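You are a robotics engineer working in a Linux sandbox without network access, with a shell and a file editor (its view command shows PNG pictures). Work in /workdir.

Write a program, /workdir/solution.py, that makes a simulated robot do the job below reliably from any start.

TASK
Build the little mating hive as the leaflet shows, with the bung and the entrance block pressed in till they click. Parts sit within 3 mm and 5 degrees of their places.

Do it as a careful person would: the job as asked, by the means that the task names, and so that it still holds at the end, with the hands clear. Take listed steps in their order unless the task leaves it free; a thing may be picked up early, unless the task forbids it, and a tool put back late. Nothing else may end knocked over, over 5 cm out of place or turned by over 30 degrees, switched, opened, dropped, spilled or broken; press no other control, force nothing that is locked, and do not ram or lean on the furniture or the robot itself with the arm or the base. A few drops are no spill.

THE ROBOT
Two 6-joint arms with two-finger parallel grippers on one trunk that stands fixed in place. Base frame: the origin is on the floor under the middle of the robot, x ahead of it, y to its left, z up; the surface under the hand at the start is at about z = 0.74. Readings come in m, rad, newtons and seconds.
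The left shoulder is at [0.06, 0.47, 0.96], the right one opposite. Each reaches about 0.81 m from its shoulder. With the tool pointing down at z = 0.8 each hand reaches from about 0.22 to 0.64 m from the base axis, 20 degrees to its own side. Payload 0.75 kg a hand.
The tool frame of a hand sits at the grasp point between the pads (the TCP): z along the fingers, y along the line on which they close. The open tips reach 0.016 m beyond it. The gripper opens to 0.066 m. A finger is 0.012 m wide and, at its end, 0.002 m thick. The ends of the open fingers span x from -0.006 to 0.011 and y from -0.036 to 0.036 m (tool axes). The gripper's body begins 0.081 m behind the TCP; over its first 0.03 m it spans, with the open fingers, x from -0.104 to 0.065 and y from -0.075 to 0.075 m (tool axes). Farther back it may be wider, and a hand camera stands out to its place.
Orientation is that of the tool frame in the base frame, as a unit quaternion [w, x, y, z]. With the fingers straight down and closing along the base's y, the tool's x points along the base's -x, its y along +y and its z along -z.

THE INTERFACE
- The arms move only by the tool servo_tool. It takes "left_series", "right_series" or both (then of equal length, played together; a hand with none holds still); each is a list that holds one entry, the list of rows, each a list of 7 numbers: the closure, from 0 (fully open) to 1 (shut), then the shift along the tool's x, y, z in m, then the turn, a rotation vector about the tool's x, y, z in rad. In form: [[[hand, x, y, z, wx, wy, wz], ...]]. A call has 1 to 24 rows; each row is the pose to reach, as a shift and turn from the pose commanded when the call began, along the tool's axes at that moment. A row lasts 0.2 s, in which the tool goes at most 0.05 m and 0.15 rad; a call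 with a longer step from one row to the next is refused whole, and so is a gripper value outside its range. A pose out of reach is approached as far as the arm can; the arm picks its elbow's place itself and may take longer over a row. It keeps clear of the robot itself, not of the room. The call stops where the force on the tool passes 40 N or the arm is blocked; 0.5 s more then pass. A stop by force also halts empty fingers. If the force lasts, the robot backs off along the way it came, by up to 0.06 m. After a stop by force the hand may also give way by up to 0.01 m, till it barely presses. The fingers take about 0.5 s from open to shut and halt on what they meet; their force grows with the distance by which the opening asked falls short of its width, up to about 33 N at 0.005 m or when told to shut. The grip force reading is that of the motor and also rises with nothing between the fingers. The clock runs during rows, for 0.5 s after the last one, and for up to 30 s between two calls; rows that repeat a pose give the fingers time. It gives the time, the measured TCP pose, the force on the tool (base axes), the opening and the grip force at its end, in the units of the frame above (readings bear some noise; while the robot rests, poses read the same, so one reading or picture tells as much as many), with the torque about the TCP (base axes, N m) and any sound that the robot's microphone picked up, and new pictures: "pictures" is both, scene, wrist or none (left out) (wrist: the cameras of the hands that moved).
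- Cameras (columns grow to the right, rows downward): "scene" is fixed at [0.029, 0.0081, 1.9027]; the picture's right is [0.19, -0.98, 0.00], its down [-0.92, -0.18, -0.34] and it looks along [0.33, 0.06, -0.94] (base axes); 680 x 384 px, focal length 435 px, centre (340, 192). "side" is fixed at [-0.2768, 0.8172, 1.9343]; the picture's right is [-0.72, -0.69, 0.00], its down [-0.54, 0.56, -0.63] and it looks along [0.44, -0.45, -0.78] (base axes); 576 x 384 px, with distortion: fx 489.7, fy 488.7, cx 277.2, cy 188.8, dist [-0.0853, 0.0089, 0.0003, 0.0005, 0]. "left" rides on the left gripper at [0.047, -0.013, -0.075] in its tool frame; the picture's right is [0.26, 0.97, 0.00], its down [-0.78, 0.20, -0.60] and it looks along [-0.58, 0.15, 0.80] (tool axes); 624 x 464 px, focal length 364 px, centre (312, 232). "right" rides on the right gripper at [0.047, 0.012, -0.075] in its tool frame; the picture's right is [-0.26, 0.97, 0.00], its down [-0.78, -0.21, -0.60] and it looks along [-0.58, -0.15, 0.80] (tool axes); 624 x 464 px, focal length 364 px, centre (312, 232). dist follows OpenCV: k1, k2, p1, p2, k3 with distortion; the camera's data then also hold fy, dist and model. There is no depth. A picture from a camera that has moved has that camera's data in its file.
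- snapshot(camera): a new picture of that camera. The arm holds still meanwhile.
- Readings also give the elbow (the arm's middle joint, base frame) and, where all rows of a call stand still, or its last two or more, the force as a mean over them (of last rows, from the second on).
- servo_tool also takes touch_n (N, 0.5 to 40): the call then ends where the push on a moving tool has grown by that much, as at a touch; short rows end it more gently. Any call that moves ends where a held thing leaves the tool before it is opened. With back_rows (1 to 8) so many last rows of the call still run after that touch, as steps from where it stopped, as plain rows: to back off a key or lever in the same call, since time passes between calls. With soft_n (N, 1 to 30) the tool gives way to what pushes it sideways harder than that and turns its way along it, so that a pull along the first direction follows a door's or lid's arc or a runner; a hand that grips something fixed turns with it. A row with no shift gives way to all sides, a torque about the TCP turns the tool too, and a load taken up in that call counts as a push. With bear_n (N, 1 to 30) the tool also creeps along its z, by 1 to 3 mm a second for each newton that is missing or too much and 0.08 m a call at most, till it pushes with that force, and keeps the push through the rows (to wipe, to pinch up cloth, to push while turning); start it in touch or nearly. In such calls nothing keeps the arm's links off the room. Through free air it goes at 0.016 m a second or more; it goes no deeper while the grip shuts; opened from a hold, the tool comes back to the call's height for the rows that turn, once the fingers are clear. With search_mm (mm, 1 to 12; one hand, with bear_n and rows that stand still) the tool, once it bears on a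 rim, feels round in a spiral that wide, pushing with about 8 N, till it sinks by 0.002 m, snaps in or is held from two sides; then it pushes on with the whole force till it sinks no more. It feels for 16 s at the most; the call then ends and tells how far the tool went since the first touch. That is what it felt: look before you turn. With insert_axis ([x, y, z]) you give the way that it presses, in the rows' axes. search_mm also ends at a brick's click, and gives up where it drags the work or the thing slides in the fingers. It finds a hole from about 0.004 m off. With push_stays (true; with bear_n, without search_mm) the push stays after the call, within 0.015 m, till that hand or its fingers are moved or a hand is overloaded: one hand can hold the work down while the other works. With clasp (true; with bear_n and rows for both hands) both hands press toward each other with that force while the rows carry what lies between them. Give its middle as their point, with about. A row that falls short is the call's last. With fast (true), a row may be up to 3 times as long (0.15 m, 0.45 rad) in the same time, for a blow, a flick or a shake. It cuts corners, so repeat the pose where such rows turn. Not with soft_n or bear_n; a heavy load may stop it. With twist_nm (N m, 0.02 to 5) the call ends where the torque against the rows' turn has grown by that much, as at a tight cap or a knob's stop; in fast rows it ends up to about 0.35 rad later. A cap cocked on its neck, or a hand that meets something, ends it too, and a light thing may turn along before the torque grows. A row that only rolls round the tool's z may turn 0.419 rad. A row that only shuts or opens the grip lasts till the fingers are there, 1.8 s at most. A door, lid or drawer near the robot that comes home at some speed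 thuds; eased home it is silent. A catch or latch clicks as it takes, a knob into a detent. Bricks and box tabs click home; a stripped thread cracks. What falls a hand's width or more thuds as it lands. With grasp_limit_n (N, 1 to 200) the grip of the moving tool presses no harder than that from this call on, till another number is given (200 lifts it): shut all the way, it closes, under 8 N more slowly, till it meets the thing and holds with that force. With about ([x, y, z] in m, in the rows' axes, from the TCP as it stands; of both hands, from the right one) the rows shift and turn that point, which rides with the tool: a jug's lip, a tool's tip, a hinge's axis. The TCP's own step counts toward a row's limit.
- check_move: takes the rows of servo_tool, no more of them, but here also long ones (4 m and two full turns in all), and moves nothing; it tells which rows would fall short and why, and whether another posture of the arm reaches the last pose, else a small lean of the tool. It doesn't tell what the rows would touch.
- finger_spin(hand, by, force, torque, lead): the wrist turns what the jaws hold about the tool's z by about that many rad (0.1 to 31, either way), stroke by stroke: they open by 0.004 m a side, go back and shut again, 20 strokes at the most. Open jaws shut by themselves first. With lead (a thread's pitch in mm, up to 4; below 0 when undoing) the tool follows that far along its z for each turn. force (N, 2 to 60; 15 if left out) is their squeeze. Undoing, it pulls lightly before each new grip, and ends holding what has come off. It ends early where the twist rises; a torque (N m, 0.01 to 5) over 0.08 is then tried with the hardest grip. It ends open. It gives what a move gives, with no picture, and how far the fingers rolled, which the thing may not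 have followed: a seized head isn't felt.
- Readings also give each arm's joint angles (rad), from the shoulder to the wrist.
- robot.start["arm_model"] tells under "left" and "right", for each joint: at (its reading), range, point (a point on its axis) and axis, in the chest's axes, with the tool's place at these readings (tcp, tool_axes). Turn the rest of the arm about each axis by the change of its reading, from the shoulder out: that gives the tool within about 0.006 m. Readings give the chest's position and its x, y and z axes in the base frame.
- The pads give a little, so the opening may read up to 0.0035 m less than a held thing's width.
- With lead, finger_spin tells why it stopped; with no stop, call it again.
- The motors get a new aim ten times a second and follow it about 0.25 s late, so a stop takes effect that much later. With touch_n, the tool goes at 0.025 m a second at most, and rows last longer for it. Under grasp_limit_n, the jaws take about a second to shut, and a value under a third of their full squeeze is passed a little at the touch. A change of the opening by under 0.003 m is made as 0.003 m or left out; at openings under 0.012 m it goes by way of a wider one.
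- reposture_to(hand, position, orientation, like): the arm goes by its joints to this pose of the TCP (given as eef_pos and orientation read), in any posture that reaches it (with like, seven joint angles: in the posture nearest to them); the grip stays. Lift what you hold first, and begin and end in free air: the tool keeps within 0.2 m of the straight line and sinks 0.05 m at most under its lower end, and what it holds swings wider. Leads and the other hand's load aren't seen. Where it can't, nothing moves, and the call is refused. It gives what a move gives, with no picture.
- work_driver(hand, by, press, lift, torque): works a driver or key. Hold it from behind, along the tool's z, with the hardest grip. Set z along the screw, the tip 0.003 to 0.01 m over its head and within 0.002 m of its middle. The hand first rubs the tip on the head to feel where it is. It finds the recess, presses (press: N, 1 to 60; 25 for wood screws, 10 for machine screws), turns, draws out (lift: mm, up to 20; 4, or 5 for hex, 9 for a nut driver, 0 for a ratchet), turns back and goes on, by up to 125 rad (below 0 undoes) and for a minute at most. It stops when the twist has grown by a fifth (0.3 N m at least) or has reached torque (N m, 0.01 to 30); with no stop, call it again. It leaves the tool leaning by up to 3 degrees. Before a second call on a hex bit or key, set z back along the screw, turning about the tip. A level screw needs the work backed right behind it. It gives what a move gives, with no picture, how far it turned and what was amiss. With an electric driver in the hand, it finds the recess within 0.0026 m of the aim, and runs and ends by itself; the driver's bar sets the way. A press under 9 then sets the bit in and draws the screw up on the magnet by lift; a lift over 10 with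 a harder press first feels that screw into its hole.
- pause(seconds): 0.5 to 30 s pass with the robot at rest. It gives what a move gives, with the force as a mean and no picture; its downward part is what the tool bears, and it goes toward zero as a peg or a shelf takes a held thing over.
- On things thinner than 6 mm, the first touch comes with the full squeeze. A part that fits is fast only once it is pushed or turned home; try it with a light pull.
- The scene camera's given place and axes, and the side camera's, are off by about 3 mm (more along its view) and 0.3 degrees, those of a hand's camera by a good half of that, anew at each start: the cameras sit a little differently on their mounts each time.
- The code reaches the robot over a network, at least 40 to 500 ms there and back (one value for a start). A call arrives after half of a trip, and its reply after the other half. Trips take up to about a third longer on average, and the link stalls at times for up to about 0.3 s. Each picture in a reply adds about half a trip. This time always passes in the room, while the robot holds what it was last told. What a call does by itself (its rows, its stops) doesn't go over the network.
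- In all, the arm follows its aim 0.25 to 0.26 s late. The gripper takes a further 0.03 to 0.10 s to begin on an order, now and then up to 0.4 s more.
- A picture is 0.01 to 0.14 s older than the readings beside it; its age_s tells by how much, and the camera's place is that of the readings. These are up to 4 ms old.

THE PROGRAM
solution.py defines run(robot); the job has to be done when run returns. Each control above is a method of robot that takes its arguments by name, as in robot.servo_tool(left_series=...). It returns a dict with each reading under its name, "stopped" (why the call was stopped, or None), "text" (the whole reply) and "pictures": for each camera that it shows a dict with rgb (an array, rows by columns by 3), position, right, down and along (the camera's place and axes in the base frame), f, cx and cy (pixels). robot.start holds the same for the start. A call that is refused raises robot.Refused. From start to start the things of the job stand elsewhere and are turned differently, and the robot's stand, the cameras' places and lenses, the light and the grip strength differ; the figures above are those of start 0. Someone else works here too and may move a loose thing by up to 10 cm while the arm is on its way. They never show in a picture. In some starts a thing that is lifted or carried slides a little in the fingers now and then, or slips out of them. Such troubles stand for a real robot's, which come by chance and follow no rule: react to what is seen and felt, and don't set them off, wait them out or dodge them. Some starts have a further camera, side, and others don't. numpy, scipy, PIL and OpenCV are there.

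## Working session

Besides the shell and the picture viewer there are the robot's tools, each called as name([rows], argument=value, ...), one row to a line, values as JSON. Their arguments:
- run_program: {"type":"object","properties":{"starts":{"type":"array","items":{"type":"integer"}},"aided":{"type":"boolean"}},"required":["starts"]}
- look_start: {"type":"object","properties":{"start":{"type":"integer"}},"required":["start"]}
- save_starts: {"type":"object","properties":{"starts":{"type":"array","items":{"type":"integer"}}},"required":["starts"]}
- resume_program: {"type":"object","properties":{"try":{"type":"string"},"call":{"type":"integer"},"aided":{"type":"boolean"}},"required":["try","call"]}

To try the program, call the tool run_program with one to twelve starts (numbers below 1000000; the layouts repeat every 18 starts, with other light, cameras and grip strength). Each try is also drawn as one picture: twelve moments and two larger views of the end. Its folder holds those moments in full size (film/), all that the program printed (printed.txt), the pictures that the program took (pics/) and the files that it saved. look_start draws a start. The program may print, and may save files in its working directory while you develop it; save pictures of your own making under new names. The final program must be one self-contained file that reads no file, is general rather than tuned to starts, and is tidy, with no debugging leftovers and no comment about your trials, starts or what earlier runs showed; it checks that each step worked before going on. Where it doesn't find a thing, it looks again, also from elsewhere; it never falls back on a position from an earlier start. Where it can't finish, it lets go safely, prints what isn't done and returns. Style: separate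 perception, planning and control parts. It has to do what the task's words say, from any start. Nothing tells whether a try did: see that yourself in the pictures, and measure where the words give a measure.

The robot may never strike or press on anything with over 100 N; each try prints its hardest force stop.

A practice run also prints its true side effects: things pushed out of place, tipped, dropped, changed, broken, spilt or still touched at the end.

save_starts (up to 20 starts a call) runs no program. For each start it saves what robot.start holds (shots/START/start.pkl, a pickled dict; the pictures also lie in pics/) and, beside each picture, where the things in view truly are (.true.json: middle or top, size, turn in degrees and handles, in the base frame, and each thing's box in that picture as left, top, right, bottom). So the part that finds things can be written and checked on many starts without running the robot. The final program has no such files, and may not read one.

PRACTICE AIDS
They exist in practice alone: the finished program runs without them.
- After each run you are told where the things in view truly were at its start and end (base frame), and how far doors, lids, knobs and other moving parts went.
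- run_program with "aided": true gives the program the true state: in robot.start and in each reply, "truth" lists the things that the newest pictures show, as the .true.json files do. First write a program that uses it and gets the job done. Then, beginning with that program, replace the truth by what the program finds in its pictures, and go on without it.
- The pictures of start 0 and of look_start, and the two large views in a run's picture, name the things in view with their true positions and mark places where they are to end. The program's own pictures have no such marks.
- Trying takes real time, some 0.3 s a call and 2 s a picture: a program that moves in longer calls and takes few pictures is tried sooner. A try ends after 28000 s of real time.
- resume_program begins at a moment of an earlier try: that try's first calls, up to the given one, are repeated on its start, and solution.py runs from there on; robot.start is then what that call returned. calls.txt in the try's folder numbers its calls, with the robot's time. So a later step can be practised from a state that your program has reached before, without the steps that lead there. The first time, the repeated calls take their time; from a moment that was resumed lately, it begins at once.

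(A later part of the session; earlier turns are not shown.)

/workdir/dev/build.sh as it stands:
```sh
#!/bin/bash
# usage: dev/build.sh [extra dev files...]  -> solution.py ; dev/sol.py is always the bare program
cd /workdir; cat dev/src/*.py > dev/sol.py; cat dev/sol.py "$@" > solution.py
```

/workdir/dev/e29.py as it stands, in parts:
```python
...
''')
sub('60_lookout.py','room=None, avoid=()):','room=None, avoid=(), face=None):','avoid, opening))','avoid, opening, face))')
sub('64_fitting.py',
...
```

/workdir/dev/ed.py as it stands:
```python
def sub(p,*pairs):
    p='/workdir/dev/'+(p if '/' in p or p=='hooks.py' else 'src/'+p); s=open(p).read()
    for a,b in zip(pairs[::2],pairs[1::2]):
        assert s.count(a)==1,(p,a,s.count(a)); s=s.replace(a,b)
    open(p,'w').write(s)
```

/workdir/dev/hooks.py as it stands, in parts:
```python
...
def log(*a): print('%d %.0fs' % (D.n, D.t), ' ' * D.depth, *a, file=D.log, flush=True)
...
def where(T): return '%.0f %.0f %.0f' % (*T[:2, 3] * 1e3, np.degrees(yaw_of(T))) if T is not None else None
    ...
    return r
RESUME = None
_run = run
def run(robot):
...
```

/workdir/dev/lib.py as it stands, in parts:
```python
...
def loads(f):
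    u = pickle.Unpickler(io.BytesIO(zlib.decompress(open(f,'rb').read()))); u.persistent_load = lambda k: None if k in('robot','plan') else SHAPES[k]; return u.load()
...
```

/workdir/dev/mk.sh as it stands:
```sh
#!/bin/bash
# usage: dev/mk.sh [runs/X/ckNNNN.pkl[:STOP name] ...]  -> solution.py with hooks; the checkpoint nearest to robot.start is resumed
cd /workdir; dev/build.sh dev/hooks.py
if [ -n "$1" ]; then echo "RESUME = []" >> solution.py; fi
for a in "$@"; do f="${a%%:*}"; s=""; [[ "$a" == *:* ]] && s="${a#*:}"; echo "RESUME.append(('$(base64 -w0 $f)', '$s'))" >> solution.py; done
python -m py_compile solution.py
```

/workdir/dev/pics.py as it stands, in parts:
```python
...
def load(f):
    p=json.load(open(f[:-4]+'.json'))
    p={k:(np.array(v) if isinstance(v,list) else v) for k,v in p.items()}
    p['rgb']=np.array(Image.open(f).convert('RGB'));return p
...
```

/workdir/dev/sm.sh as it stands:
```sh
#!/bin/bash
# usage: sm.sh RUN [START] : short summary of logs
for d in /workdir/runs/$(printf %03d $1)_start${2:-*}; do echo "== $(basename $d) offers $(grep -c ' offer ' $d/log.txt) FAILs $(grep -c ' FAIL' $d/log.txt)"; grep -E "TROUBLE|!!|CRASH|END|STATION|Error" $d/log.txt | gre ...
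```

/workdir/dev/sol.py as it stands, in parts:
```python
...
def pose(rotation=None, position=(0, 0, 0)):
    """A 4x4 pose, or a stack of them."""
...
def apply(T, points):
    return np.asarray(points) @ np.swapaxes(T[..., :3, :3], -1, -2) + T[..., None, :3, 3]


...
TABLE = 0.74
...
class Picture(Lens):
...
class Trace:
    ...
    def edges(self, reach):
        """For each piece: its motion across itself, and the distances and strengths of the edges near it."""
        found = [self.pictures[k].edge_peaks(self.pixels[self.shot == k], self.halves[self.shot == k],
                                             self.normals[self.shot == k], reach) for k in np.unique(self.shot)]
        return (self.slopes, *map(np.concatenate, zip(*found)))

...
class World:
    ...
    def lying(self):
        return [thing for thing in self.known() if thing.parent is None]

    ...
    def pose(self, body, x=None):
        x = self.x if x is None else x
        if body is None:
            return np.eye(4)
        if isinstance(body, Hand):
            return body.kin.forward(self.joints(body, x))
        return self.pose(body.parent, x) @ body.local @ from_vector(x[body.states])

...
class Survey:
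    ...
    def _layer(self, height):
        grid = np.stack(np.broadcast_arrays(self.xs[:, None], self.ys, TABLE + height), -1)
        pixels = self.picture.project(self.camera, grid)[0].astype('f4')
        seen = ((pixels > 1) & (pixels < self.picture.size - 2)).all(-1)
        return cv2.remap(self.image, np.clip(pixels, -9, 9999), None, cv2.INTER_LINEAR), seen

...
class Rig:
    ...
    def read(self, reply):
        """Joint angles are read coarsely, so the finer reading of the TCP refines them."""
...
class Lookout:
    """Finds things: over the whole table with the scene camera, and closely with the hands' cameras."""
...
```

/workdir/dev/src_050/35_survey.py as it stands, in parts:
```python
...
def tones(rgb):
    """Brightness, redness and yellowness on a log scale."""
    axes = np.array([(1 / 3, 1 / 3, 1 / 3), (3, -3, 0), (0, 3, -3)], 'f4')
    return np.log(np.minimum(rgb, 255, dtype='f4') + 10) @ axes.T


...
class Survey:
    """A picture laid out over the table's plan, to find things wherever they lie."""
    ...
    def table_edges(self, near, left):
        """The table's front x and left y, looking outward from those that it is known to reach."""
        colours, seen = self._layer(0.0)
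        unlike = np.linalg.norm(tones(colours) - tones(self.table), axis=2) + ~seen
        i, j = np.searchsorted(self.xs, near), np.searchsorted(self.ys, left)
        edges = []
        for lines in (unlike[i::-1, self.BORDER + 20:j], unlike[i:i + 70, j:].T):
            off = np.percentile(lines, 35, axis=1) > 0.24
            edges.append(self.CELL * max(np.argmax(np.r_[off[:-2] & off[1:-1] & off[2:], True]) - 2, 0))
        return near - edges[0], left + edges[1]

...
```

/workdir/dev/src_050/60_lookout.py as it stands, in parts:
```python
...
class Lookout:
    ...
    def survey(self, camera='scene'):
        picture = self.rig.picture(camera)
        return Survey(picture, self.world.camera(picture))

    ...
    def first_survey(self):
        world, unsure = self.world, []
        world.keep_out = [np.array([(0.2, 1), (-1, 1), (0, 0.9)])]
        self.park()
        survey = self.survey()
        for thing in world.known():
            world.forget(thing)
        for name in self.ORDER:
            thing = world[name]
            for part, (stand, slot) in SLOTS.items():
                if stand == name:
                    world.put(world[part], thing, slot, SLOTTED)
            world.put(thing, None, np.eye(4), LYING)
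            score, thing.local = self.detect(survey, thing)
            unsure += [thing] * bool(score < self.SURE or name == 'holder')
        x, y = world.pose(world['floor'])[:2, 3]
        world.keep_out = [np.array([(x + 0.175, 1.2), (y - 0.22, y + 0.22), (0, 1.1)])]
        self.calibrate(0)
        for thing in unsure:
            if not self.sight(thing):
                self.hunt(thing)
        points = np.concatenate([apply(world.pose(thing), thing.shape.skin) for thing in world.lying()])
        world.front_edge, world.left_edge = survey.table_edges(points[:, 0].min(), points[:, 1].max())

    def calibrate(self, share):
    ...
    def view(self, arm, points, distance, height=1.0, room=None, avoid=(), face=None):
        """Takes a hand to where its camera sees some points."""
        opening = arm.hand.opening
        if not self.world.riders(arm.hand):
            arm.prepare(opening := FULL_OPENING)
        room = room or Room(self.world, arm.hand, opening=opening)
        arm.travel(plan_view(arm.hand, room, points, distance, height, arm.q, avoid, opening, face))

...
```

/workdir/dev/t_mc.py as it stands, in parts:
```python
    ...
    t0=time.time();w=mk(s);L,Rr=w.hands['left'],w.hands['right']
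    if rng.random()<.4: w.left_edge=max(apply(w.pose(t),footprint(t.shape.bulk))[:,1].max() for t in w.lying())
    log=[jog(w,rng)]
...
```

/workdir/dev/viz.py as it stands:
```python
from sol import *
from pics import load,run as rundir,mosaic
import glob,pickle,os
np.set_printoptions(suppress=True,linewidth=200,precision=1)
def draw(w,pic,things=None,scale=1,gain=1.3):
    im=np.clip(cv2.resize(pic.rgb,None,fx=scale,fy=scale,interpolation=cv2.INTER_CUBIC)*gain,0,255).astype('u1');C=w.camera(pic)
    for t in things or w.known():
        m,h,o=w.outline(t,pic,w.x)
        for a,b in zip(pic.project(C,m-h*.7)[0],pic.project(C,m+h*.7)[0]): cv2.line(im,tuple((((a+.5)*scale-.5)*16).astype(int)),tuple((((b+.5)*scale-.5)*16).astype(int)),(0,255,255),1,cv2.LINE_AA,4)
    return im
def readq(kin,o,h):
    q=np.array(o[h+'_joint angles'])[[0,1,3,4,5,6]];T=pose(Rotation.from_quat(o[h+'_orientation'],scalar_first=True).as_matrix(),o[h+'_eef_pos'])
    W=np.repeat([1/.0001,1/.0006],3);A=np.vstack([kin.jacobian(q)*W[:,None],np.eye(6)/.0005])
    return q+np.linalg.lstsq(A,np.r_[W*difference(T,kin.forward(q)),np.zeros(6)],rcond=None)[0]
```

View /workdir/view/w.png

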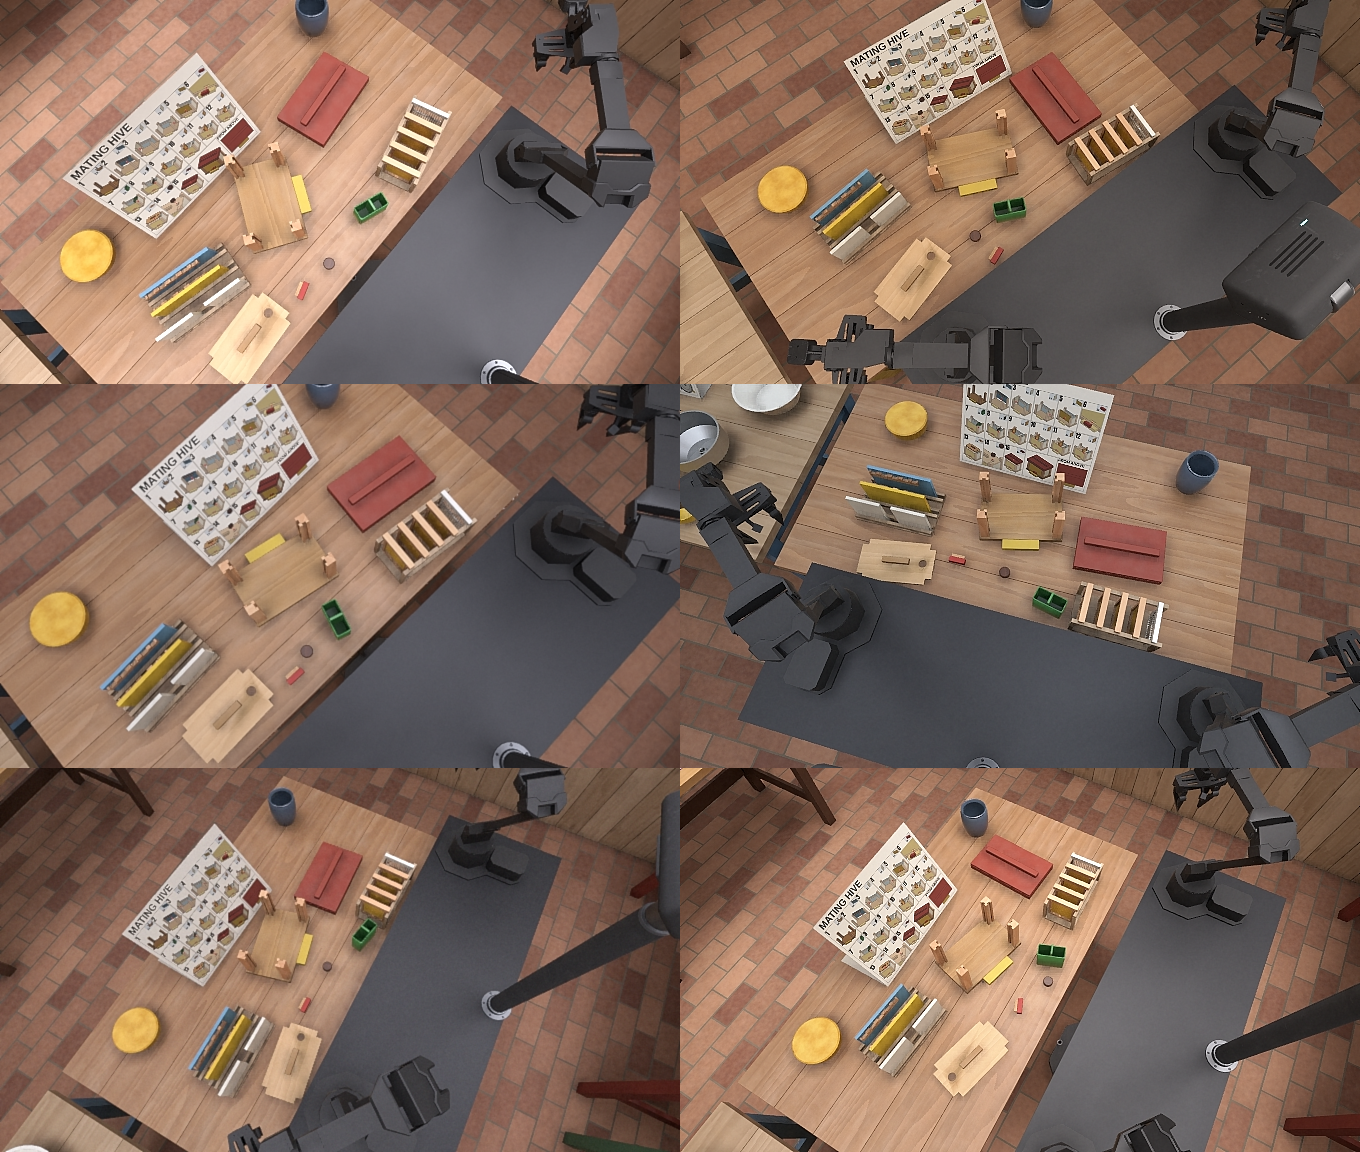

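```bash
cd /workdir/dev; cat > e_tmp.py <<'EOF'
from ed import sub
sub('35_survey.py', '''        unlike = np.linalg.norm(tones(colours) - tones(self.table), axis=2) + ~seen
''', '''        is_table = seen & (np.linalg.norm(tones(colours) - tones(self.table), axis=2) < 0.24)
''', '''        for lines in (unlike[i::-1, self.BORDER + 20:j], unlike[i:i + 70, j:].T):
            off = np.percentile(lines, 35, axis=1) > 0.24
''', '''        for strip, along in ((np.s_[i::-1, self.BORDER + 20:j], 1), (np.s_[i:i + 140, j:], 0)):
            off = is_table[strip].sum(along) < np.maximum(0.35 * seen[strip].sum(along), 20)
''')
EOF
python e_tmp.py; ./build.sh; cat > t_le.py <<'EOF'
from lib import *
R={}
for r in sorted(glob.glob('/workdir/runs/0[2-5]*_start*')):
    n=int(os.path.basename(r)[:3])
    if n not in (27,28,29,30,32,48,51): continue
    cks=sorted(glob.glob(r+'/ck*.pkl'))
    w=loads(cks[0])[1].world
    P=np.concatenate([apply(w.pose(t),t.shape.skin) for t in w.lying()])
    p=Picture(load(sorted(glob.glob(r+'/pics/*scene.png'))[1]))
    f,l=Survey(p,p.given).table_edges(P[:,0].min(),P[:,1].max())
    s=int(r.split('start')[1])
    R.setdefault(s%18,{})[s]='%d: f%.2f/%.2f l%.2f/%.2f'%(s,w.front_edge,f,w.left_edge,l)
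for k in sorted(R): print(k, *R[k].values(), sep=' | ')
EOF
python t_le.py
```

```text
0 | 18: f0.25/0.25 l0.83/0.83 | 36: f0.26/0.26 l0.81/0.81 | 54: f0.24/0.26 l0.82/0.82 | 72: f0.26/0.26 l0.82/0.82
1 | 19: f0.19/0.19 l0.81/0.82 | 37: f0.19/0.20 l0.82/0.82 | 55: f0.20/0.20 l0.64/0.81 | 73: f0.18/0.18 l0.76/0.81
2 | 20: f0.26/0.27 l0.81/0.81 | 38: f0.26/0.26 l0.81/0.80 | 56: f0.26/0.26 l0.72/0.72 | 74: f0.27/0.27 l0.82/0.82
3 | 21: f0.26/0.26 l0.80/0.80 | 39: f0.26/0.26 l0.82/0.82 | 57: f0.27/0.27 l0.81/0.81 | 75: f0.26/0.26 l0.78/0.81
4 | 58: f0.32/0.32 l0.79/0.82 | 76: f0.31/0.31 l0.82/0.82
5 | 41: f0.27/0.27 l0.71/0.71 | 59: f0.27/0.27 l0.71/0.71 | 77: f0.26/0.26 l0.62/0.71
6 | 24: f0.26/0.26 l0.76/0.76 | 42: f0.27/0.27 l0.76/0.76 | 60: f0.22/0.27 l0.71/0.76 | 78: f0.27/0.27 l0.76/0.76
7 | 25: f0.26/0.26 l0.72/0.72 | 61: f0.26/0.26 l0.72/0.72
8 | 44: f0.26/0.26 l0.77/0.77 | 62: f0.26/0.26 l0.76/0.76
9 | 45: f0.27/0.27 l0.67/0.67 | 63: f0.27/0.27 l0.66/0.66
10 | 28: f0.21/0.21 l0.66/0.66 | 46: f0.21/0.21 l0.66/0.66 | 64: f0.22/0.22 l0.66/0.66
11 | 29: f0.21/0.21 l0.68/0.75 | 47: f0.21/0.21 l0.69/0.76 | 65: f0.21/0.21 l0.63/0.76
12 | 30: f0.18/0.18 l0.64/0.76 | 48: f0.19/0.19 l0.77/0.77 | 66: f0.20/0.17 l0.68/0.60
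13 | 49: f0.32/0.32 l0.67/0.67 | 67: f0.31/0.31 l0.66/0.66
14 | 32: f0.22/0.22 l0.82/0.82 | 50: f0.21/0.21 l0.81/0.82 | 68: f0.21/0.21 l0.80/0.80
15 | 51: f0.21/0.21 l0.67/0.67 | 69: f0.21/0.21 l0.48/0.67
16 | 34: f0.21/0.21 l0.65/0.66 | 52: f0.22/0.22 l0.65/0.65 | 70: f0.21/0.21 l0.67/0.67
17 | 35: f0.22/0.22 l0.70/0.70 | 53: f0.21/0.21 l0.70/0.71 | 71: f0.22/0.22 l0.71/0.71
```

```bash
cd /workdir/dev; sed -i 's/if rng.random()<.4: w.left_edge=max(apply(w.pose(t),footprint(t.shape.bulk))\[:,1\].max() for t in w.lying())/w.left_edge=max(apply(w.pose(t),footprint(t.shape.bulk))[:,1].max() for t in w.lying())+(.04 if seed%5==0 else .18)/' t_mc.py; (timeout 570 python t_mc.py 100 200 > /tmp/mc0.txt 2>&1 & timeout 570 python t_mc.py 200 300 > /tmp/mc1.txt 2>&1; wait); wc -l /tmp/mc?.txt; cat /tmp/mc0.txt /tmp/mc1.txt | grep -E "HEM|RESC|XXX|LOOP|=|Error| w[3-9]| c[2-9]" | cut -c1-260
```

```text
   90 /tmp/mc0.txt
   76 /tmp/mc1.txt
  166 total
100 10 holder HEM:feno pl l:bl HEM:buno pl d3 HEM:feno pl r:bu r:bu r:bu r:bu r:bu r:bu r:bu r:bu r:bu r:bu r:bu LOOP st 0.48 0.04 -165 w50.0 c11.8 | back wall=inf RESC:lba(1) left wall=inf RESC:lle(1) l:bu 43s
105 15 feeder l:fe l:bl HEM:buno pl d4 HEM:buno pl d4 HEM:buthe b d1 RESC:lbu(1) st 0.36 0.08 -165 w1.9 c0.3 | 46s
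110 2 floor l:fe l:bl l:bl RESC:lbu(1) d6 st 0.40 0.14 -165 w1.0 c0.3 | 11s
130 4 feeder HEM:feno pl l:bl l:bu d3 l:fe l:fe d9 st 0.44 0.20 -180 w2.1 c0.1 | 5s
135 9 bung l:fe l:bl HEM:buno pl d9 RESC:lbu(1) l:bl d4 st 0.38 0.10 -180 w1.9 c0.3 | 15s
150 6 block l:fe HEM:blno pl HEM:buno pl d4 HEM:blno pl HEM:buno pl d4 l:bl HEM:buno pl d6 RESC:lbu(1) st 0.42 0.18 -165 w1.0 c0.0 | 21s
161 17 bung RESC:lbl(1) l:bu d4 d3 st 0.34 0.16 -180 w0.6 c0.0 | 12s
167 5 crown l:fe l:bl l:bu d8 st 0.42 0.12 -165 w1.9 c0.0 | back wall=9 4s
175 13 feeder HEM:crno pl r:fe HEM:feno pl RESC:lbl(1) r:bu l:bu d5 HEM:crno pl HEM:feno pl d4 HEM:crno pl HEM:feno pl st 0.40 0.08 -120 w6.6 c20.1 | back wall=inf RESC:lba(1) 16s
180 0 roof l:bl HEM:buno pl HEM:feno pl d5 HEM:buthe b HEM:feno pl st 0.46 0.18 -165 w2.4 c4.1 | bung=inf XXX HemmedIn('the bung lies where the fingers cannot get round it') 40s
182 2 floor l:fe l:bl l:bl HEM:buthe b d5 RESC:lbu(1) d4 st 0.40 0.20 -180 w0.9 c0.0 | 22s
185 5 floor l:cr HEM:blno pl HEM:crno pl HEM:feno pl l:bu d4 HEM:blno pl HEM:crno pl HEM:feno pl d4 HEM:blno pl HEM:crno pl HEM:feno pl d9 RESC:lbl(1) l:fe LOOP st 0.40 0.14 -180 w1.5 c0.0 | l:bl 21s
200 2 floor HEM:feno pl l:bl HEM:buno pl d4 HEM:feno pl HEM:buno pl d4 l:fe l:bu d6 st 0.40 0.20 -180 w0.9 c0.0 | 19s
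207 9 block l:fe RESC:lbl(1) l:bu d10 st 0.38 0.10 -180 w1.9 c0.3 | 12s
220 4 roof HEM:feno pl l:bl l:bu d3 l:fe l:fe d8 st 0.44 0.20 -180 w2.1 c0.1 | 4s
229 13 roof l:cr r:fe l:fe l:bl r:bu d4 d4 d6 st 0.42 0.14 -180 w2.9 c1.6 | roof=inf XXX HemmedIn('the roof lies where the fingers cannot get round it') 109s
230 14 bung HEM:feno pl l:bl l:bu d4 HEM:feno pl d4 HEM:feno pl d2 HEM:feno pl st 0.46 0.18 -150 w2.9 c1.1 | 6s
240 6 feeder l:fe l:bl HEM:buno pl d4 HEM:buno pl d4 HEM:buno pl d6 RESC:lbu(1) st 0.42 0.18 -165 w1.0 c0.0 | 22s
250 16 floor r:fe l:cr HEM:blno pl HEM:crno pl l:bu d6 l:fe HEM:blthe b st 0.40 0.08 -165 w2.9 c5.7 | block=inf XXX HemmedIn('the block lies where the fingers cannot get round it') 38s
261 9 block l:fe RESC:lbl(1) l:bu d10 st 0.38 0.10 -180 w1.9 c0.3 | 9s
265 13 block HEM:crno pl r:fe HEM:feno pl RESC:lbl(1) r:bu l:bu d4 HEM:crno pl HEM:feno pl d4 HEM:crno pl HEM:feno pl d11 HEM:crno pl HEM:feno pl st 0.38 0.08 -150 w6.2 c22.3 | back wall=11 15s
267 15 block l:fe RESC:lbl(1) l:bu d4 d4 d1 st 0.36 0.08 -165 w1.9 c0.3 | 11s
270 0 floor l:bl HEM:buno pl HEM:feno pl d5 HEM:buthe b HEM:feno pl st 0.46 0.18 -165 w2.4 c4.1 | bung=inf XXX HemmedIn('the bung lies where the fingers cannot get round it') 39s
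275 5 floor l:cr HEM:blno pl HEM:crno pl HEM:feno pl l:bu d4 HEM:blno pl HEM:crno pl HEM:feno pl d4 HEM:blno pl HEM:crno pl HEM:feno pl d9 RESC:lbl(1) l:fe LOOP st 0.40 0.14 -180 w1.5 c0.0 | l:bl 22s
```

```bash
cd /workdir/dev; grep -n -A6 "^def tones" src/*.py; python - <<'EOF'
from lib import *
ims=[]
for r in ('048_start66','030_start56','032_start60','051_start69'):
    r='/workdir/runs/'+r
    w=loads(sorted(glob.glob(r+'/ck*.pkl'))[0])[1].world
    P=np.concatenate([apply(w.pose(t),t.shape.skin) for t in w.lying()])
    p=Picture(load(sorted(glob.glob(r+'/pics/*scene.png'))[1]));S=Survey(p,p.given)
    c,seen=S._layer(0.0);u=np.linalg.norm(tones(c)-tones(S.table),axis=2)
    a=np.clip(c,0,255).astype('u1')[...,::-1].copy();b=np.dstack([(u<.24)*seen*255]*3).astype('u1')
    i,j=np.searchsorted(S.xs,P[:,0].min()),np.searchsorted(S.ys,P[:,1].max())
    for im in (a,b): cv2.rectangle(im,(int(j),int(i)),(im.shape[1]-1,int(i)+140),(0,0,255),1)
    ims.append(np.hstack([a,b])[::-1,::-1])
cv2.imwrite('/workdir/view/w.png',np.vstack(ims))
EOF
```

```text
src/35_survey.py:8:def tones(rgb):
src/35_survey.py-9-    """Brightness, redness and yellowness on a log scale."""
src/35_survey.py-10-    axes = np.array([(1 / 3, 1 / 3, 1 / 3), (3, -3, 0), (0, 3, -3)], 'f4')
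src/35_survey.py-11-    return np.log(np.minimum(rgb, 255, dtype='f4') + 10) @ axes.T
src/35_survey.py-12-
src/35_survey.py-13-
src/35_survey.py-14-def spots_from_above(shape, at):
```

View /workdir/view/w.png

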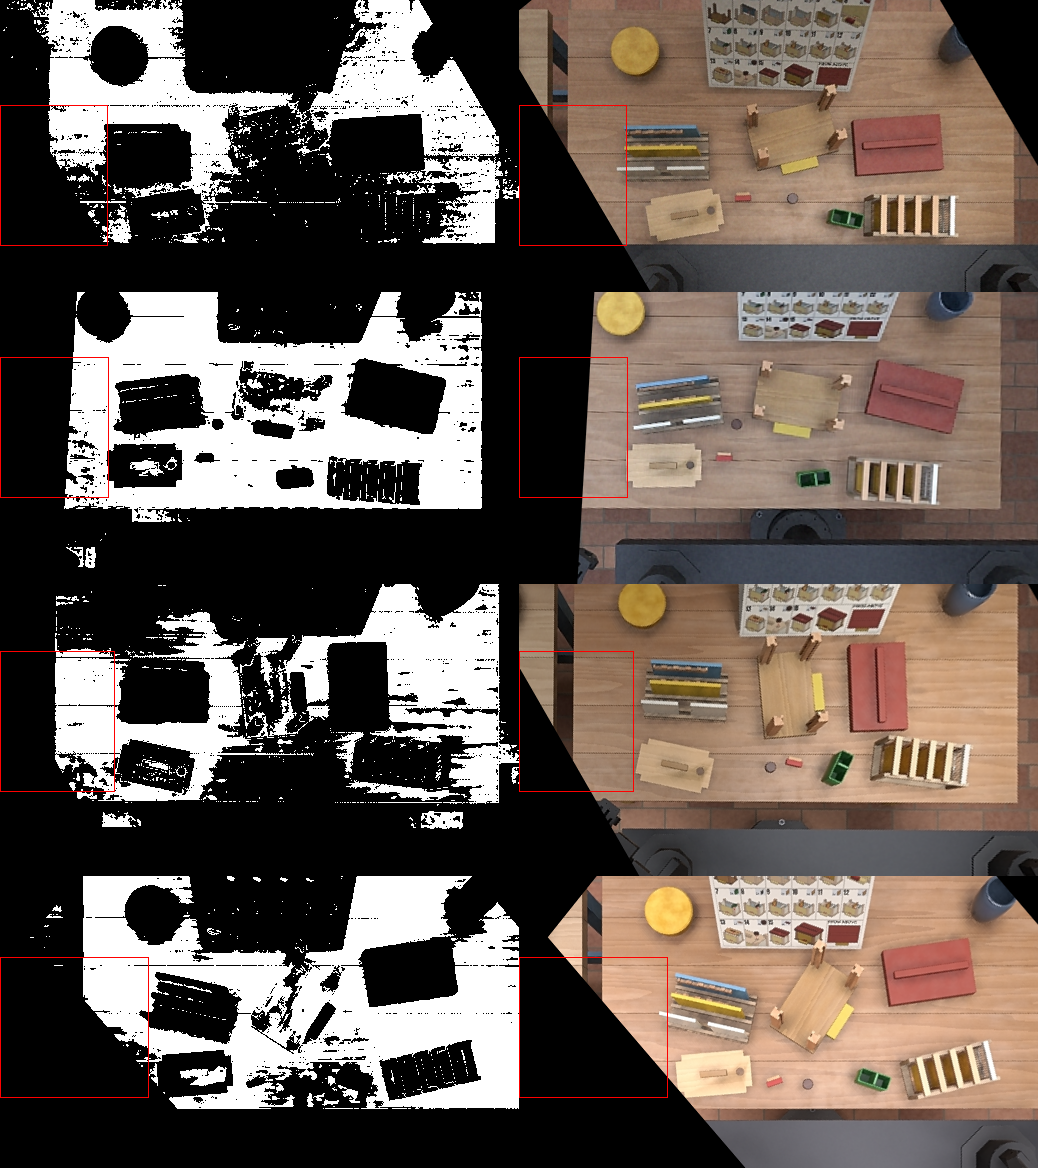

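```bash
cd /workdir/dev; sed -n '/    def view(/,/def view_thing/p;/def survey/,/def detect/p' src/60_lookout.py; cat > e_tmp.py <<'EOF'
from ed import sub
sub('35_survey.py', '''        for strip, along in ((np.s_[i::-1, self.BORDER + 20:j], 1), (np.s_[i:i + 140, j:], 0)):
            off = is_table[strip].sum(along) < np.maximum(0.35 * seen[strip].sum(along), 20)
''', '''        for strip, along, share in ((np.s_[i::-1, self.BORDER + 20:j], 1, 0.35), (np.s_[i:i + 160, j:], 0, 0.25)):
            off = is_table[strip].sum(along) < np.maximum(share * seen[strip].sum(along), 20)
''')
sub('60_lookout.py', '''        points = np.concatenate([apply(world.pose(thing), thing.shape.skin) for thing in world.lying()])
        world.front_edge, world.left_edge = survey.table_edges(points[:, 0].min(), points[:, 1].max())
''', '''        self.measure_table(survey)

    def measure_table(self, survey):
        """Finds the table's edges. If the survey shows little of it left of the things, the left hand looks there."""
        world, arm = self.world, self.rig.arms['left']
        points = np.concatenate([apply(world.pose(thing), thing.shape.skin) for thing in world.lying()])
        near, left = points[:, 0].min(), points[:, 1].max()
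        world.front_edge, world.left_edge = survey.table_edges(near, left)
        if world.left_edge < left + 0.14:
            with contextlib.suppress(Trouble):
                self.view(arm, np.array([[near + 0.18, left + 0.1, TABLE]]), 0.36, 1.3)
                world.left_edge = max(world.left_edge, self.survey('left').table_edges(near, left)[1])
''')
EOF
python e_tmp.py; ./build.sh; python t_le.py | sed 's/f[0-9.]*\/[0-9.]* //g'
```

```text
    def survey(self, camera='scene'):
        picture = self.rig.picture(camera)
        return Survey(picture, self.world.camera(picture))

    def detect(self, survey, thing, around=None, within=0.14, ruled_out=()):
    def view(self, arm, points, distance, height=1.0, room=None, avoid=(), face=None):
        """Takes a hand to where its camera sees some points."""
        opening = arm.hand.opening
        if not self.world.riders(arm.hand):
            arm.prepare(opening := FULL_OPENING)
        room = room or Room(self.world, arm.hand, opening=opening)
        arm.travel(plan_view(arm.hand, room, points, distance, height, arm.q, avoid, opening, face))

    def view_thing(self, arm, thing, avoid=()):
0 | 18: l0.83/0.83 | 36: l0.81/0.81 | 54: l0.82/0.82 | 72: l0.82/0.82
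1 | 19: l0.81/0.82 | 37: l0.82/0.82 | 55: l0.64/0.81 | 73: l0.76/0.81
2 | 20: l0.81/0.81 | 38: l0.81/0.80 | 56: l0.72/0.72 | 74: l0.82/0.82
3 | 21: l0.80/0.80 | 39: l0.82/0.82 | 57: l0.81/0.81 | 75: l0.78/0.81
4 | 58: l0.79/0.82 | 76: l0.82/0.82
5 | 41: l0.71/0.71 | 59: l0.71/0.71 | 77: l0.62/0.71
6 | 24: l0.76/0.76 | 42: l0.76/0.76 | 60: l0.71/0.76 | 78: l0.76/0.76
7 | 25: l0.72/0.72 | 61: l0.72/0.72
8 | 44: l0.77/0.77 | 62: l0.76/0.77
9 | 45: l0.67/0.67 | 63: l0.66/0.66
10 | 28: l0.66/0.66 | 46: l0.66/0.66 | 64: l0.66/0.66
11 | 29: l0.68/0.76 | 47: l0.69/0.77 | 65: l0.63/0.76
12 | 30: l0.64/0.76 | 48: l0.77/0.77 | 66: l0.68/0.78
13 | 49: l0.67/0.67 | 67: l0.66/0.66
14 | 32: l0.82/0.82 | 50: l0.81/0.82 | 68: l0.80/0.80
15 | 51: l0.67/0.67 | 69: l0.48/0.67
16 | 34: l0.65/0.66 | 52: l0.65/0.65 | 70: l0.67/0.67
17 | 35: l0.70/0.70 | 53: l0.70/0.71 | 71: l0.71/0.71
```

```bash
cd /workdir/dev
python - <<'EOF'
s=open('hooks.py').read()
s=s.replace("RESUME = None\n", """_mt = Lookout.measure_table
def measure_table(s, survey): _mt(s, survey); log('EDGES %.3f %.3f' % (s.world.front_edge, s.world.left_edge))
Lookout.measure_table = measure_table
_pp = plan_parking
def plan_parking(w, hand, thing, way):
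    try: r = _pp(w, hand, thing, way)
    except Trouble as e: log('!! NOPARK', thing.name); raise
    log('PARK', hand.name, thing.name, where(w.pose(thing)), '->', where(r[-1])); return r
RESUME = None
""",1)
open('hooks.py','w').write(s)
EOF
cd ..; dev/mk.sh; awk 'length>120 {print FILENAME": "FNR}' dev/src/*.py; for s in 72 78; do dev/sm.sh 51 $s; done
```

```text
== 051_start72 offers 20 FAILs 12
53 131s TROUBLE in pick the block has moved
116 252s STATION 402 187 -161 0.9
833 1310s END cpu 219 []
== 051_start78 offers 27 FAILs 17
162 345s STATION 395 196 178 0.9
346 625s TROUBLE in pick the block has moved
462 800s TROUBLE in build the feeder is not in its place
1011 1738s END cpu 237 []
```

run_program(starts=[69,73,56,79,80,81,82,83])

```text
start 69: the program ran to its end; ended at 1601 s after 873 calls; force stops 0; side effects: none; picture: runs/052_start69/film.png
truly, at the start (base frame, m): hive floor middle [0.513, 0.021, 0.81], turned -33.0 degrees; blue back wall middle [0.552, 0.325, 0.798], turned -102.0 degrees; white end wall middle [0.461, 0.414, 0.798], turned -102.0 degrees; white end wall middle [0.432, 0.281, 0.798], turned -102.0 degrees; yellow front wall middle [0.505, 0.335, 0.798], turned -102.0 degrees; green feeder middle [0.293, -0.132, 0.788], turned -19.0 degrees; white queen excluder middle [0.341, -0.443, 0.801], turned -77.0 degrees; small comb frame middle [0.297, -0.26, 0.805], turned -77.0 degrees; small comb frame middle [0.308, -0.306, 0.805], turned -77.0 degrees; small comb frame middle [0.319, -0.351, 0.805], turned -77.0 degrees; small comb frame middle [0.33, -0.397, 0.805], turned -77.0 degrees; crown board middle [0.315, 0.333, 0.751], turned -85.0 degrees; red hive roof middle [0.615, -0.307, 0.763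], turned -82.0 degrees; red entrance block middle [0.293, 0.154, 0.748], turned -71.0 degrees; feed hole bung middle [0.283, 0.053, 0.751], turned 174.0 degrees; comb holder middle [0.319, -0.351, 0.788], turned -77.0 degrees
truly, at the end (base frame, m): hive floor middle [0.356, 0.089, 0.81], turned -165.0 degrees; blue back wall middle [0.375, 0.021, 0.806], turned -165.0 degrees; white end wall middle [0.464, 0.102, 0.806], turned -75.0 degrees; white end wall middle [0.258, 0.047, 0.806], turned -75.0 degrees; yellow front wall middle [0.346, 0.128, 0.806], turned -165.0 degrees; white queen excluder middle [0.314, 0.062, 0.805], turned -165.0 degrees; small comb frame middle [0.34, 0.068, 0.809], turned -165.0 degrees; small comb frame middle [0.371, 0.078, 0.809], turned -165.0 degrees; small comb frame middle [0.404, 0.085, 0.809], turned -165.0 degrees; small comb frame middle [0.436, 0.094, 0.809], turned -165.0 degrees; crown board middle [0.36, 0.075, 0.867], turned -165.0 degrees; red hive roof middle [0.36, 0.074, 0.885], turned 15.0 degrees; red entrance block middle [0.343, 0.14, 0.764], turned -165.0 degrees; feed hole bung middle [0.285, 0.055, 0.868], turned 161.0 degrees; comb holder middle [0.32, -0.351, 0.788], turned -76.0 degrees
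The hive is built.

start 73: the program ran to its end; ended at 1269 s after 821 calls; force stops 0; side effects: none; picture: runs/052_start73/film.png
truly, at the start (base frame, m): hive floor middle [0.479, 0.13, 0.81], turned -115.0 degrees; blue back wall middle [0.591, 0.481, 0.798], turned -84.0 degrees; white end wall middle [0.476, 0.537, 0.798], turned -84.0 degrees; white end wall middle [0.491, 0.402, 0.798], turned -84.0 degrees; yellow front wall middle [0.543, 0.476, 0.798], turned -84.0 degrees; green feeder middle [0.29, 0.137, 0.788], turned -26.0 degrees; white queen excluder middle [0.252, -0.309, 0.801], turned -96.0 degrees; small comb frame middle [0.272, -0.122, 0.805], turned -96.0 degrees; small comb frame middle [0.267, -0.169, 0.805], turned -96.0 degrees; small comb frame middle [0.262, -0.216, 0.805], turned -96.0 degrees; small comb frame middle [0.257, -0.263, 0.805], turned -96.0 degrees; crown board middle [0.306, 0.462, 0.751], turned -74.0 degrees; red hive roof middle [0.494, -0.193, 0.763], turned 177.0 degrees; red entrance block middle [0.219, 0.242, 0.748], turned -69.0 degrees; feed hole bung middle [0.296, 0.255, 0.751], turned 28.0 degrees; comb holder middle [0.262, -0.216, 0.788], turned -96.0 degrees
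truly, at the end (base frame, m): hive floor middle [0.38, 0.196, 0.81], turned -164.0 degrees; blue back wall middle [0.399, 0.128, 0.806], turned -164.0 degrees; white end wall middle [0.487, 0.21, 0.806], turned -74.0 degrees; white end wall middle [0.282, 0.153, 0.806], turned -74.0 degrees; yellow front wall middle [0.37, 0.235, 0.806], turned -164.0 degrees; green feeder middle [0.311, 0.161, 0.804], turned 15.0 degrees; white queen excluder middle [0.34, 0.168, 0.805], turned -165.0 degrees; small comb frame middle [0.365, 0.175, 0.809], turned -165.0 degrees; small comb frame middle [0.396, 0.184, 0.809], turned -165.0 degrees; small comb frame middle [0.428, 0.193, 0.809], turned 15.0 degrees; small comb frame middle [0.459, 0.202, 0.809], turned 15.0 degrees; crown board middle [0.384, 0.182, 0.867], turned -165.0 degrees; red hive roof middle [0.385, 0.181, 0.885], turned 16.0 degrees; red entrance block middle [0.366, 0.246, 0.764], turned -164.0 degrees; feed hole bung middle [0.309, 0.161, 0.868], turned -78.0 degrees
the floor is not under the hand.
The hive is built.

start 56: the program ran to its end; ended at 1585 s after 919 calls; force stops 0; side effects: none; picture: runs/052_start56/film.png
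truly, at the start (base frame, m): hive floor middle [0.571, 0.095, 0.81], turned -100.0 degrees; blue back wall middle [0.621, 0.446, 0.798], turned -83.0 degrees; white end wall middle [0.505, 0.5, 0.798], turned -83.0 degrees; white end wall middle [0.523, 0.365, 0.798], turned -83.0 degrees; yellow front wall middle [0.573, 0.44, 0.798], turned -83.0 degrees; green feeder middle [0.357, 0.05, 0.788], turned 7.0 degrees; white queen excluder middle [0.346, -0.271, 0.801], turned -94.0 degrees; small comb frame middle [0.358, -0.083, 0.805], turned -94.0 degrees; small comb frame middle [0.355, -0.13, 0.805], turned -94.0 degrees; small comb frame middle [0.352, -0.177, 0.805], turned -94.0 degrees; small comb frame middle [0.349, -0.224, 0.805], turned -94.0 degrees; crown board middle [0.389, 0.488, 0.751], turned -89.0 degrees; red hive roof middle [0.594, -0.253, 0.763], turned 76.0 degrees; red entrance block middle [0.416, 0.308, 0.748], turned -90.0 degrees; feed hole bung middle [0.512, 0.272, 0.751], turned -98.0 degrees; comb holder middle [0.352, -0.177, 0.788], turned -94.0 degrees
truly, at the end (base frame, m): hive floor middle [0.395, 0.193, 0.81], turned -165.0 degrees; blue back wall middle [0.414, 0.125, 0.806], turned -165.0 degrees; white end wall middle [0.502, 0.207, 0.806], turned -74.0 degrees; white end wall middle [0.297, 0.15, 0.806], turned -75.0 degrees; yellow front wall middle [0.384, 0.233, 0.806], turned -165.0 degrees; green feeder middle [0.325, 0.158, 0.804], turned 16.0 degrees; white queen excluder middle [0.354, 0.166, 0.805], turned 15.0 degrees; small comb frame middle [0.378, 0.172, 0.809], turned -165.0 degrees; small comb frame middle [0.41, 0.181, 0.809], turned 15.0 degrees; small comb frame middle [0.442, 0.191, 0.809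], turned 15.0 degrees; small comb frame middle [0.474, 0.199, 0.809], turned 15.0 degrees; crown board middle [0.399, 0.18, 0.867], turned -165.0 degrees; red hive roof middle [0.4, 0.179, 0.885], turned -164.0 degrees; red entrance block middle [0.381, 0.244, 0.764], turned -165.0 degrees; feed hole bung middle [0.324, 0.159, 0.867], turned -22.0 degrees
The hive is built.

start 79: the program ran to its end; ended at 1303 s after 848 calls; force stops 0; side effects: none; picture: runs/052_start79/film.png
truly, at the start (base frame, m): hive floor middle [0.525, 0.044, 0.81], turned -118.0 degrees; blue back wall middle [0.697, 0.346, 0.798], turned -98.0 degrees; white end wall middle [0.599, 0.428, 0.798], turned -98.0 degrees; white end wall middle [0.581, 0.293, 0.798], turned -98.0 degrees; yellow front wall middle [0.65, 0.352, 0.798], turned -98.0 degrees; green feeder middle [0.299, -0.026, 0.788], turned -3.0 degrees; white queen excluder middle [0.346, -0.368, 0.801], turned -93.0 degrees; small comb frame middle [0.354, -0.18, 0.805], turned -93.0 degrees; small comb frame middle [0.352, -0.227, 0.805], turned -93.0 degrees; small comb frame middle [0.35, -0.274, 0.805], turned -93.0 degrees; small comb frame middle [0.348, -0.321, 0.805], turned -93.0 degrees; crown board middle [0.416, 0.425, 0.751], turned -98.0 degrees; red hive roof middle [0.575, -0.274, 0.763], turned -85.0 degrees; red entrance block middle [0.451, 0.258, 0.748], turned -58.0 degrees; feed hole bung middle [0.31, 0.059, 0.751], turned -109.0 degrees; comb holder middle [0.35, -0.274, 0.788], turned -93.0 degrees
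truly, at the end (base frame, m): hive floor middle [0.405, 0.168, 0.81], turned -159.0 degrees; blue back wall middle [0.43, 0.101, 0.806], turned -160.0 degrees; white end wall middle [0.511, 0.191, 0.806], turned 111.0 degrees; white end wall middle [0.311, 0.116, 0.806], turned 111.0 degrees; yellow front wall middle [0.391, 0.205, 0.806], turned -160.0 degrees; green feeder middle [0.339, 0.126, 0.804], turned 20.0 degrees; white queen excluder middle [0.367, 0.137, 0.805], turned -160.0 degrees; small comb frame middle [0.391, 0.145, 0.809], turned 21.0 degrees; small comb frame middle [0.423, 0.157, 0.809], turned 20.0 degrees; small comb frame middle [0.453, 0.168, 0.809], turned 20.0 degrees; small comb frame middle [0.484, 0.18, 0.809], turned 20.0 degrees; crown board middle [0.41, 0.154, 0.867], turned -159.0 degrees; red hive roof middle [0.411, 0.154, 0.885], turned 21.0 degrees; red entrance block middle [0.387, 0.216, 0.764], turned -160.0 degrees; feed hole bung middle [0.337, 0.127, 0.868], turned -108.0 degrees
The hive is built.

start 80: the program ran to its end; ended at 1572 s after 938 calls; force stops 0; side effects: none; picture: runs/052_start80/film.png
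truly, at the start (base frame, m): hive floor middle [0.548, 0.042, 0.81], turned 20.0 degrees; blue back wall middle [0.689, 0.447, 0.798], turned -100.0 degrees; white end wall middle [0.595, 0.533, 0.798], turned -100.0 degrees; white end wall middle [0.57, 0.399, 0.798], turned -100.0 degrees; yellow front wall middle [0.642, 0.455, 0.798], turned -100.0 degrees; green feeder middle [0.308, 0.012, 0.788], turned 180.0 degrees; white queen excluder middle [0.349, -0.338, 0.801], turned -89.0 degrees; small comb frame middle [0.345, -0.15, 0.805], turned -89.0 degrees; small comb frame middle [0.346, -0.197, 0.805], turned -89.0 degrees; small comb frame middle [0.347, -0.244, 0.805], turned -89.0 degrees; small comb frame middle [0.348, -0.291, 0.805], turned -89.0 degrees; crown board middle [0.386, 0.405, 0.751], turned -97.0 degrees; red hive roof middle [0.538, -0.27, 0.763], turned 76.0 degrees; red entrance block middle [0.452, 0.231, 0.748], turned -60.0 degrees; feed hole bung middle [0.532, 0.246, 0.751], turned -107.0 degrees; comb holder middle [0.347, -0.244, 0.788], turned -89.0 degrees
truly, at the end (base frame, m): hive floor middle [0.423, 0.171, 0.81], turned -165.0 degrees; blue back wall middle [0.44, 0.103, 0.806], turned -165.0 degrees; white end wall middle [0.53, 0.184, 0.806], turned 105.0 degrees; white end wall middle [0.323, 0.13, 0.806], turned -75.0 degrees; yellow front wall middle [0.413, 0.21, 0.806], turned -165.0 degrees; green feeder middle [0.352, 0.137, 0.804], turned -165.0 degrees; white queen excluder middle [0.381, 0.144, 0.805], turned -165.0 degrees; small comb frame middle [0.406, 0.152, 0.809], turned 15.0 degrees; small comb frame middle [0.438, 0.159, 0.809], turned 15.0 degrees; small comb frame middle [0.47, 0.167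, 0.809], turned 15.0 degrees; small comb frame middle [0.501, 0.177, 0.809], turned 14.0 degrees; crown board middle [0.427, 0.157, 0.867], turned -166.0 degrees; red hive roof middle [0.426, 0.157, 0.885], turned -166.0 degrees; red entrance block middle [0.41, 0.222, 0.764], turned -165.0 degrees; feed hole bung middle [0.351, 0.137, 0.868], turned 68.0 degrees
The hive is built.

start 81: the program ran to its end; ended at 1468 s after 817 calls; force stops 0; side effects: none; picture: runs/052_start81/film.png
truly, at the start (base frame, m): hive floor middle [0.581, 0.036, 0.81], turned -159.0 degrees; blue back wall middle [0.621, 0.327, 0.798], turned -88.0 degrees; white end wall middle [0.511, 0.392, 0.798], turned -88.0 degrees; white end wall middle [0.516, 0.256, 0.798], turned -88.0 degrees; yellow front wall middle [0.574, 0.326, 0.798], turned -88.0 degrees; green feeder middle [0.357, 0.025, 0.788], turned 5.0 degrees; white queen excluder middle [0.358, -0.438, 0.801], turned -88.0 degrees; small comb frame middle [0.35, -0.25, 0.805], turned -88.0 degrees; small comb frame middle [0.352, -0.297, 0.805], turned -88.0 degrees; small comb frame middle [0.354, -0.344, 0.805], turned -88.0 degrees; small comb frame middle [0.356, -0.391, 0.805], turned -88.0 degrees; crown board middle [0.392, 0.39, 0.751], turned 100.0 degrees; red hive roof middle [0.592, -0.291, 0.763], turned 48.0 degrees; red entrance block middle [0.444, 0.215, 0.748], turned -93.0 degrees; feed hole bung middle [0.386, 0.131, 0.751], turned -163.0 degrees; comb holder middle [0.354, -0.344, 0.788], turned -88.0 degrees
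truly, at the end (base frame, m): hive floor middle [0.379, 0.116, 0.81], turned 179.0 degrees; blue back wall middle [0.378, 0.045, 0.806], turned 179.0 degrees; white end wall middle [0.486, 0.099, 0.806], turned -91.0 degrees; white end wall middle [0.273, 0.103, 0.806], turned -91.0 degrees; yellow front wall middle [0.38, 0.156, 0.806], turned 179.0 degrees; green feeder middle [0.302, 0.101, 0.804], turned -1.0 degrees; white queen excluder middle [0.332, 0.101, 0.805], turned 179.0 degrees; small comb frame middle [0.358, 0.1, 0.809], turned -1.0 degrees; small comb frame middle [0.391, 0.1, 0.809], turned 179.0 degrees; small comb frame middle [0.424, 0.101, 0.809], turned 179.0 degrees; small comb frame middle [0.457, 0.1, 0.809], turned 179.0 degrees; crown board middle [0.379, 0.102, 0.867], turned 179.0 degrees; red hive roof middle [0.379, 0.101, 0.885], turned 179.0 degrees; red entrance block middle [0.38, 0.168, 0.764], turned 179.0 degrees; feed hole bung middle [0.301, 0.103, 0.868], turned 144.0 degrees; comb holder middle [0.354, -0.344, 0.788], turned -88.0 degrees
The hive is built.

start 82: the program ran to its end; ended at 1516 s after 911 calls; force stops 1, the hardest at 40 N; side effects: none; picture: runs/052_start82/film.png
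truly, at the start (base frame, m): hive floor middle [0.534, 0.01, 0.81], turned -114.0 degrees; blue back wall middle [0.588, 0.34, 0.798], turned -79.0 degrees; white end wall middle [0.469, 0.385, 0.798], turned -79.0 degrees; white end wall middle [0.496, 0.252, 0.798], turned -79.0 degrees; yellow front wall middle [0.541, 0.331, 0.798], turned -79.0 degrees; green feeder middle [0.257, -0.049, 0.788], turned -6.0 degrees; white queen excluder middle [0.332, -0.392, 0.801], turned -90.0 degrees; small comb frame middle [0.333, -0.204, 0.805], turned -90.0 degrees; small comb frame middle [0.333, -0.251, 0.805], turned -90.0 degrees; small comb frame middle [0.333, -0.298, 0.805], turned -90.0 degrees; small comb frame middle [0.332, -0.345, 0.805], turned -90.0 degrees; crown board middle [0.328, 0.355, 0.751], turned -76.0 degrees; red hive roof middle [0.547, -0.323, 0.763], turned 104.0 degrees; red entrance block middle [0.282, 0.139, 0.748], turned -62.0 degrees; feed hole bung middle [0.358, -0.102, 0.751], turned 42.0 degrees; comb holder middle [0.333, -0.298, 0.788], turned -90.0 degrees
truly, at the end (base frame, m): hive floor middle [0.335, 0.115, 0.81], turned -180.0 degrees; blue back wall middle [0.336, 0.044, 0.806], turned -180.0 degrees; white end wall middle [0.441, 0.099, 0.806], turned -90.0 degrees; white end wall middle [0.229, 0.099, 0.806], turned -90.0 degrees; yellow front wall middle [0.335, 0.155, 0.806], turned -180.0 degrees; green feeder middle [0.258, 0.1, 0.804], turned -180.0 degrees; white queen excluder middle [0.289, 0.099, 0.805], turned -180.0 degrees; small comb frame middle [0.314, 0.099, 0.809], turned 0.0 degrees; small comb frame middle [0.348, 0.1, 0.809], turned 0.0 degrees; small comb frame middle [0.381, 0.098,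 0.809], turned 0.0 degrees; small comb frame middle [0.414, 0.099, 0.809], turned -180.0 degrees; crown board middle [0.334, 0.101, 0.867], turned -180.0 degrees; red hive roof middle [0.335, 0.1, 0.885], turned -180.0 degrees; red entrance block middle [0.335, 0.167, 0.764], turned -180.0 degrees; feed hole bung middle [0.256, 0.101, 0.868], turned 105.0 degrees; comb holder middle [0.333, -0.298, 0.788], turned -90.0 degrees
the bung is not in its place.
The hive is built.

start 83: the program ran to its end; ended at 1480 s after 959 calls; force stops 0; side effects: none; picture: runs/052_start83/film.png
truly, at the start (base frame, m): hive floor middle [0.497, 0.069, 0.81], turned 80.0 degrees; blue back wall middle [0.552, 0.459, 0.798], turned -85.0 degrees; white end wall middle [0.439, 0.518, 0.798], turned -85.0 degrees; white end wall middle [0.451, 0.382, 0.798], turned -85.0 degrees; yellow front wall middle [0.505, 0.455, 0.798], turned -85.0 degrees; green feeder middle [0.299, 0.055, 0.788], turned 73.0 degrees; white queen excluder middle [0.289, -0.354, 0.801], turned -96.0 degrees; small comb frame middle [0.31, -0.167, 0.805], turned -96.0 degrees; small comb frame middle [0.305, -0.214, 0.805], turned -96.0 degrees; small comb frame middle [0.3, -0.26, 0.805], turned -96.0 degrees; small comb frame middle [0.294, -0.307, 0.805], turned -96.0 degrees; crown board middle [0.317, 0.404, 0.751], turned -87.0 degrees; red hive roof middle [0.492, -0.301, 0.763], turned 84.0 degrees; red entrance block middle [0.276, 0.223, 0.748], turned -91.0 degrees; feed hole bung middle [0.296, 0.161, 0.751], turned 16.0 degrees; comb holder middle [0.3, -0.26, 0.788], turned -96.0 degrees
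truly, at the end (base frame, m): hive floor middle [0.334, 0.149, 0.81], turned 179.0 degrees; blue back wall middle [0.333, 0.078, 0.806], turned 179.0 degrees; white end wall middle [0.441, 0.132, 0.806], turned -91.0 degrees; white end wall middle [0.228, 0.137, 0.806], turned -91.0 degrees; yellow front wall middle [0.334, 0.189, 0.806], turned 179.0 degrees; green feeder middle [0.257, 0.135, 0.804], turned -1.0 degrees; white queen excluder middle [0.287, 0.134, 0.805], turned 179.0 degrees; small comb frame middle [0.313, 0.135, 0.809], turned 179.0 degrees; small comb frame middle [0.346, 0.134, 0.809], turned 179.0 degrees; small comb frame middle [0.379, 0.134, 0.809], turned -1.0 degrees; small comb frame middle [0.412, 0.133, 0.809], turned -1.0 degrees; crown board middle [0.335, 0.134, 0.867], turned 179.0 degrees; red hive roof middle [0.335, 0.135, 0.885], turned 179.0 degrees; red entrance block middle [0.335, 0.201, 0.764], turned 179.0 degrees; feed hole bung middle [0.257, 0.135, 0.867], turned 58.0 degrees
the feeder is not in its place.
The hive is built.
```

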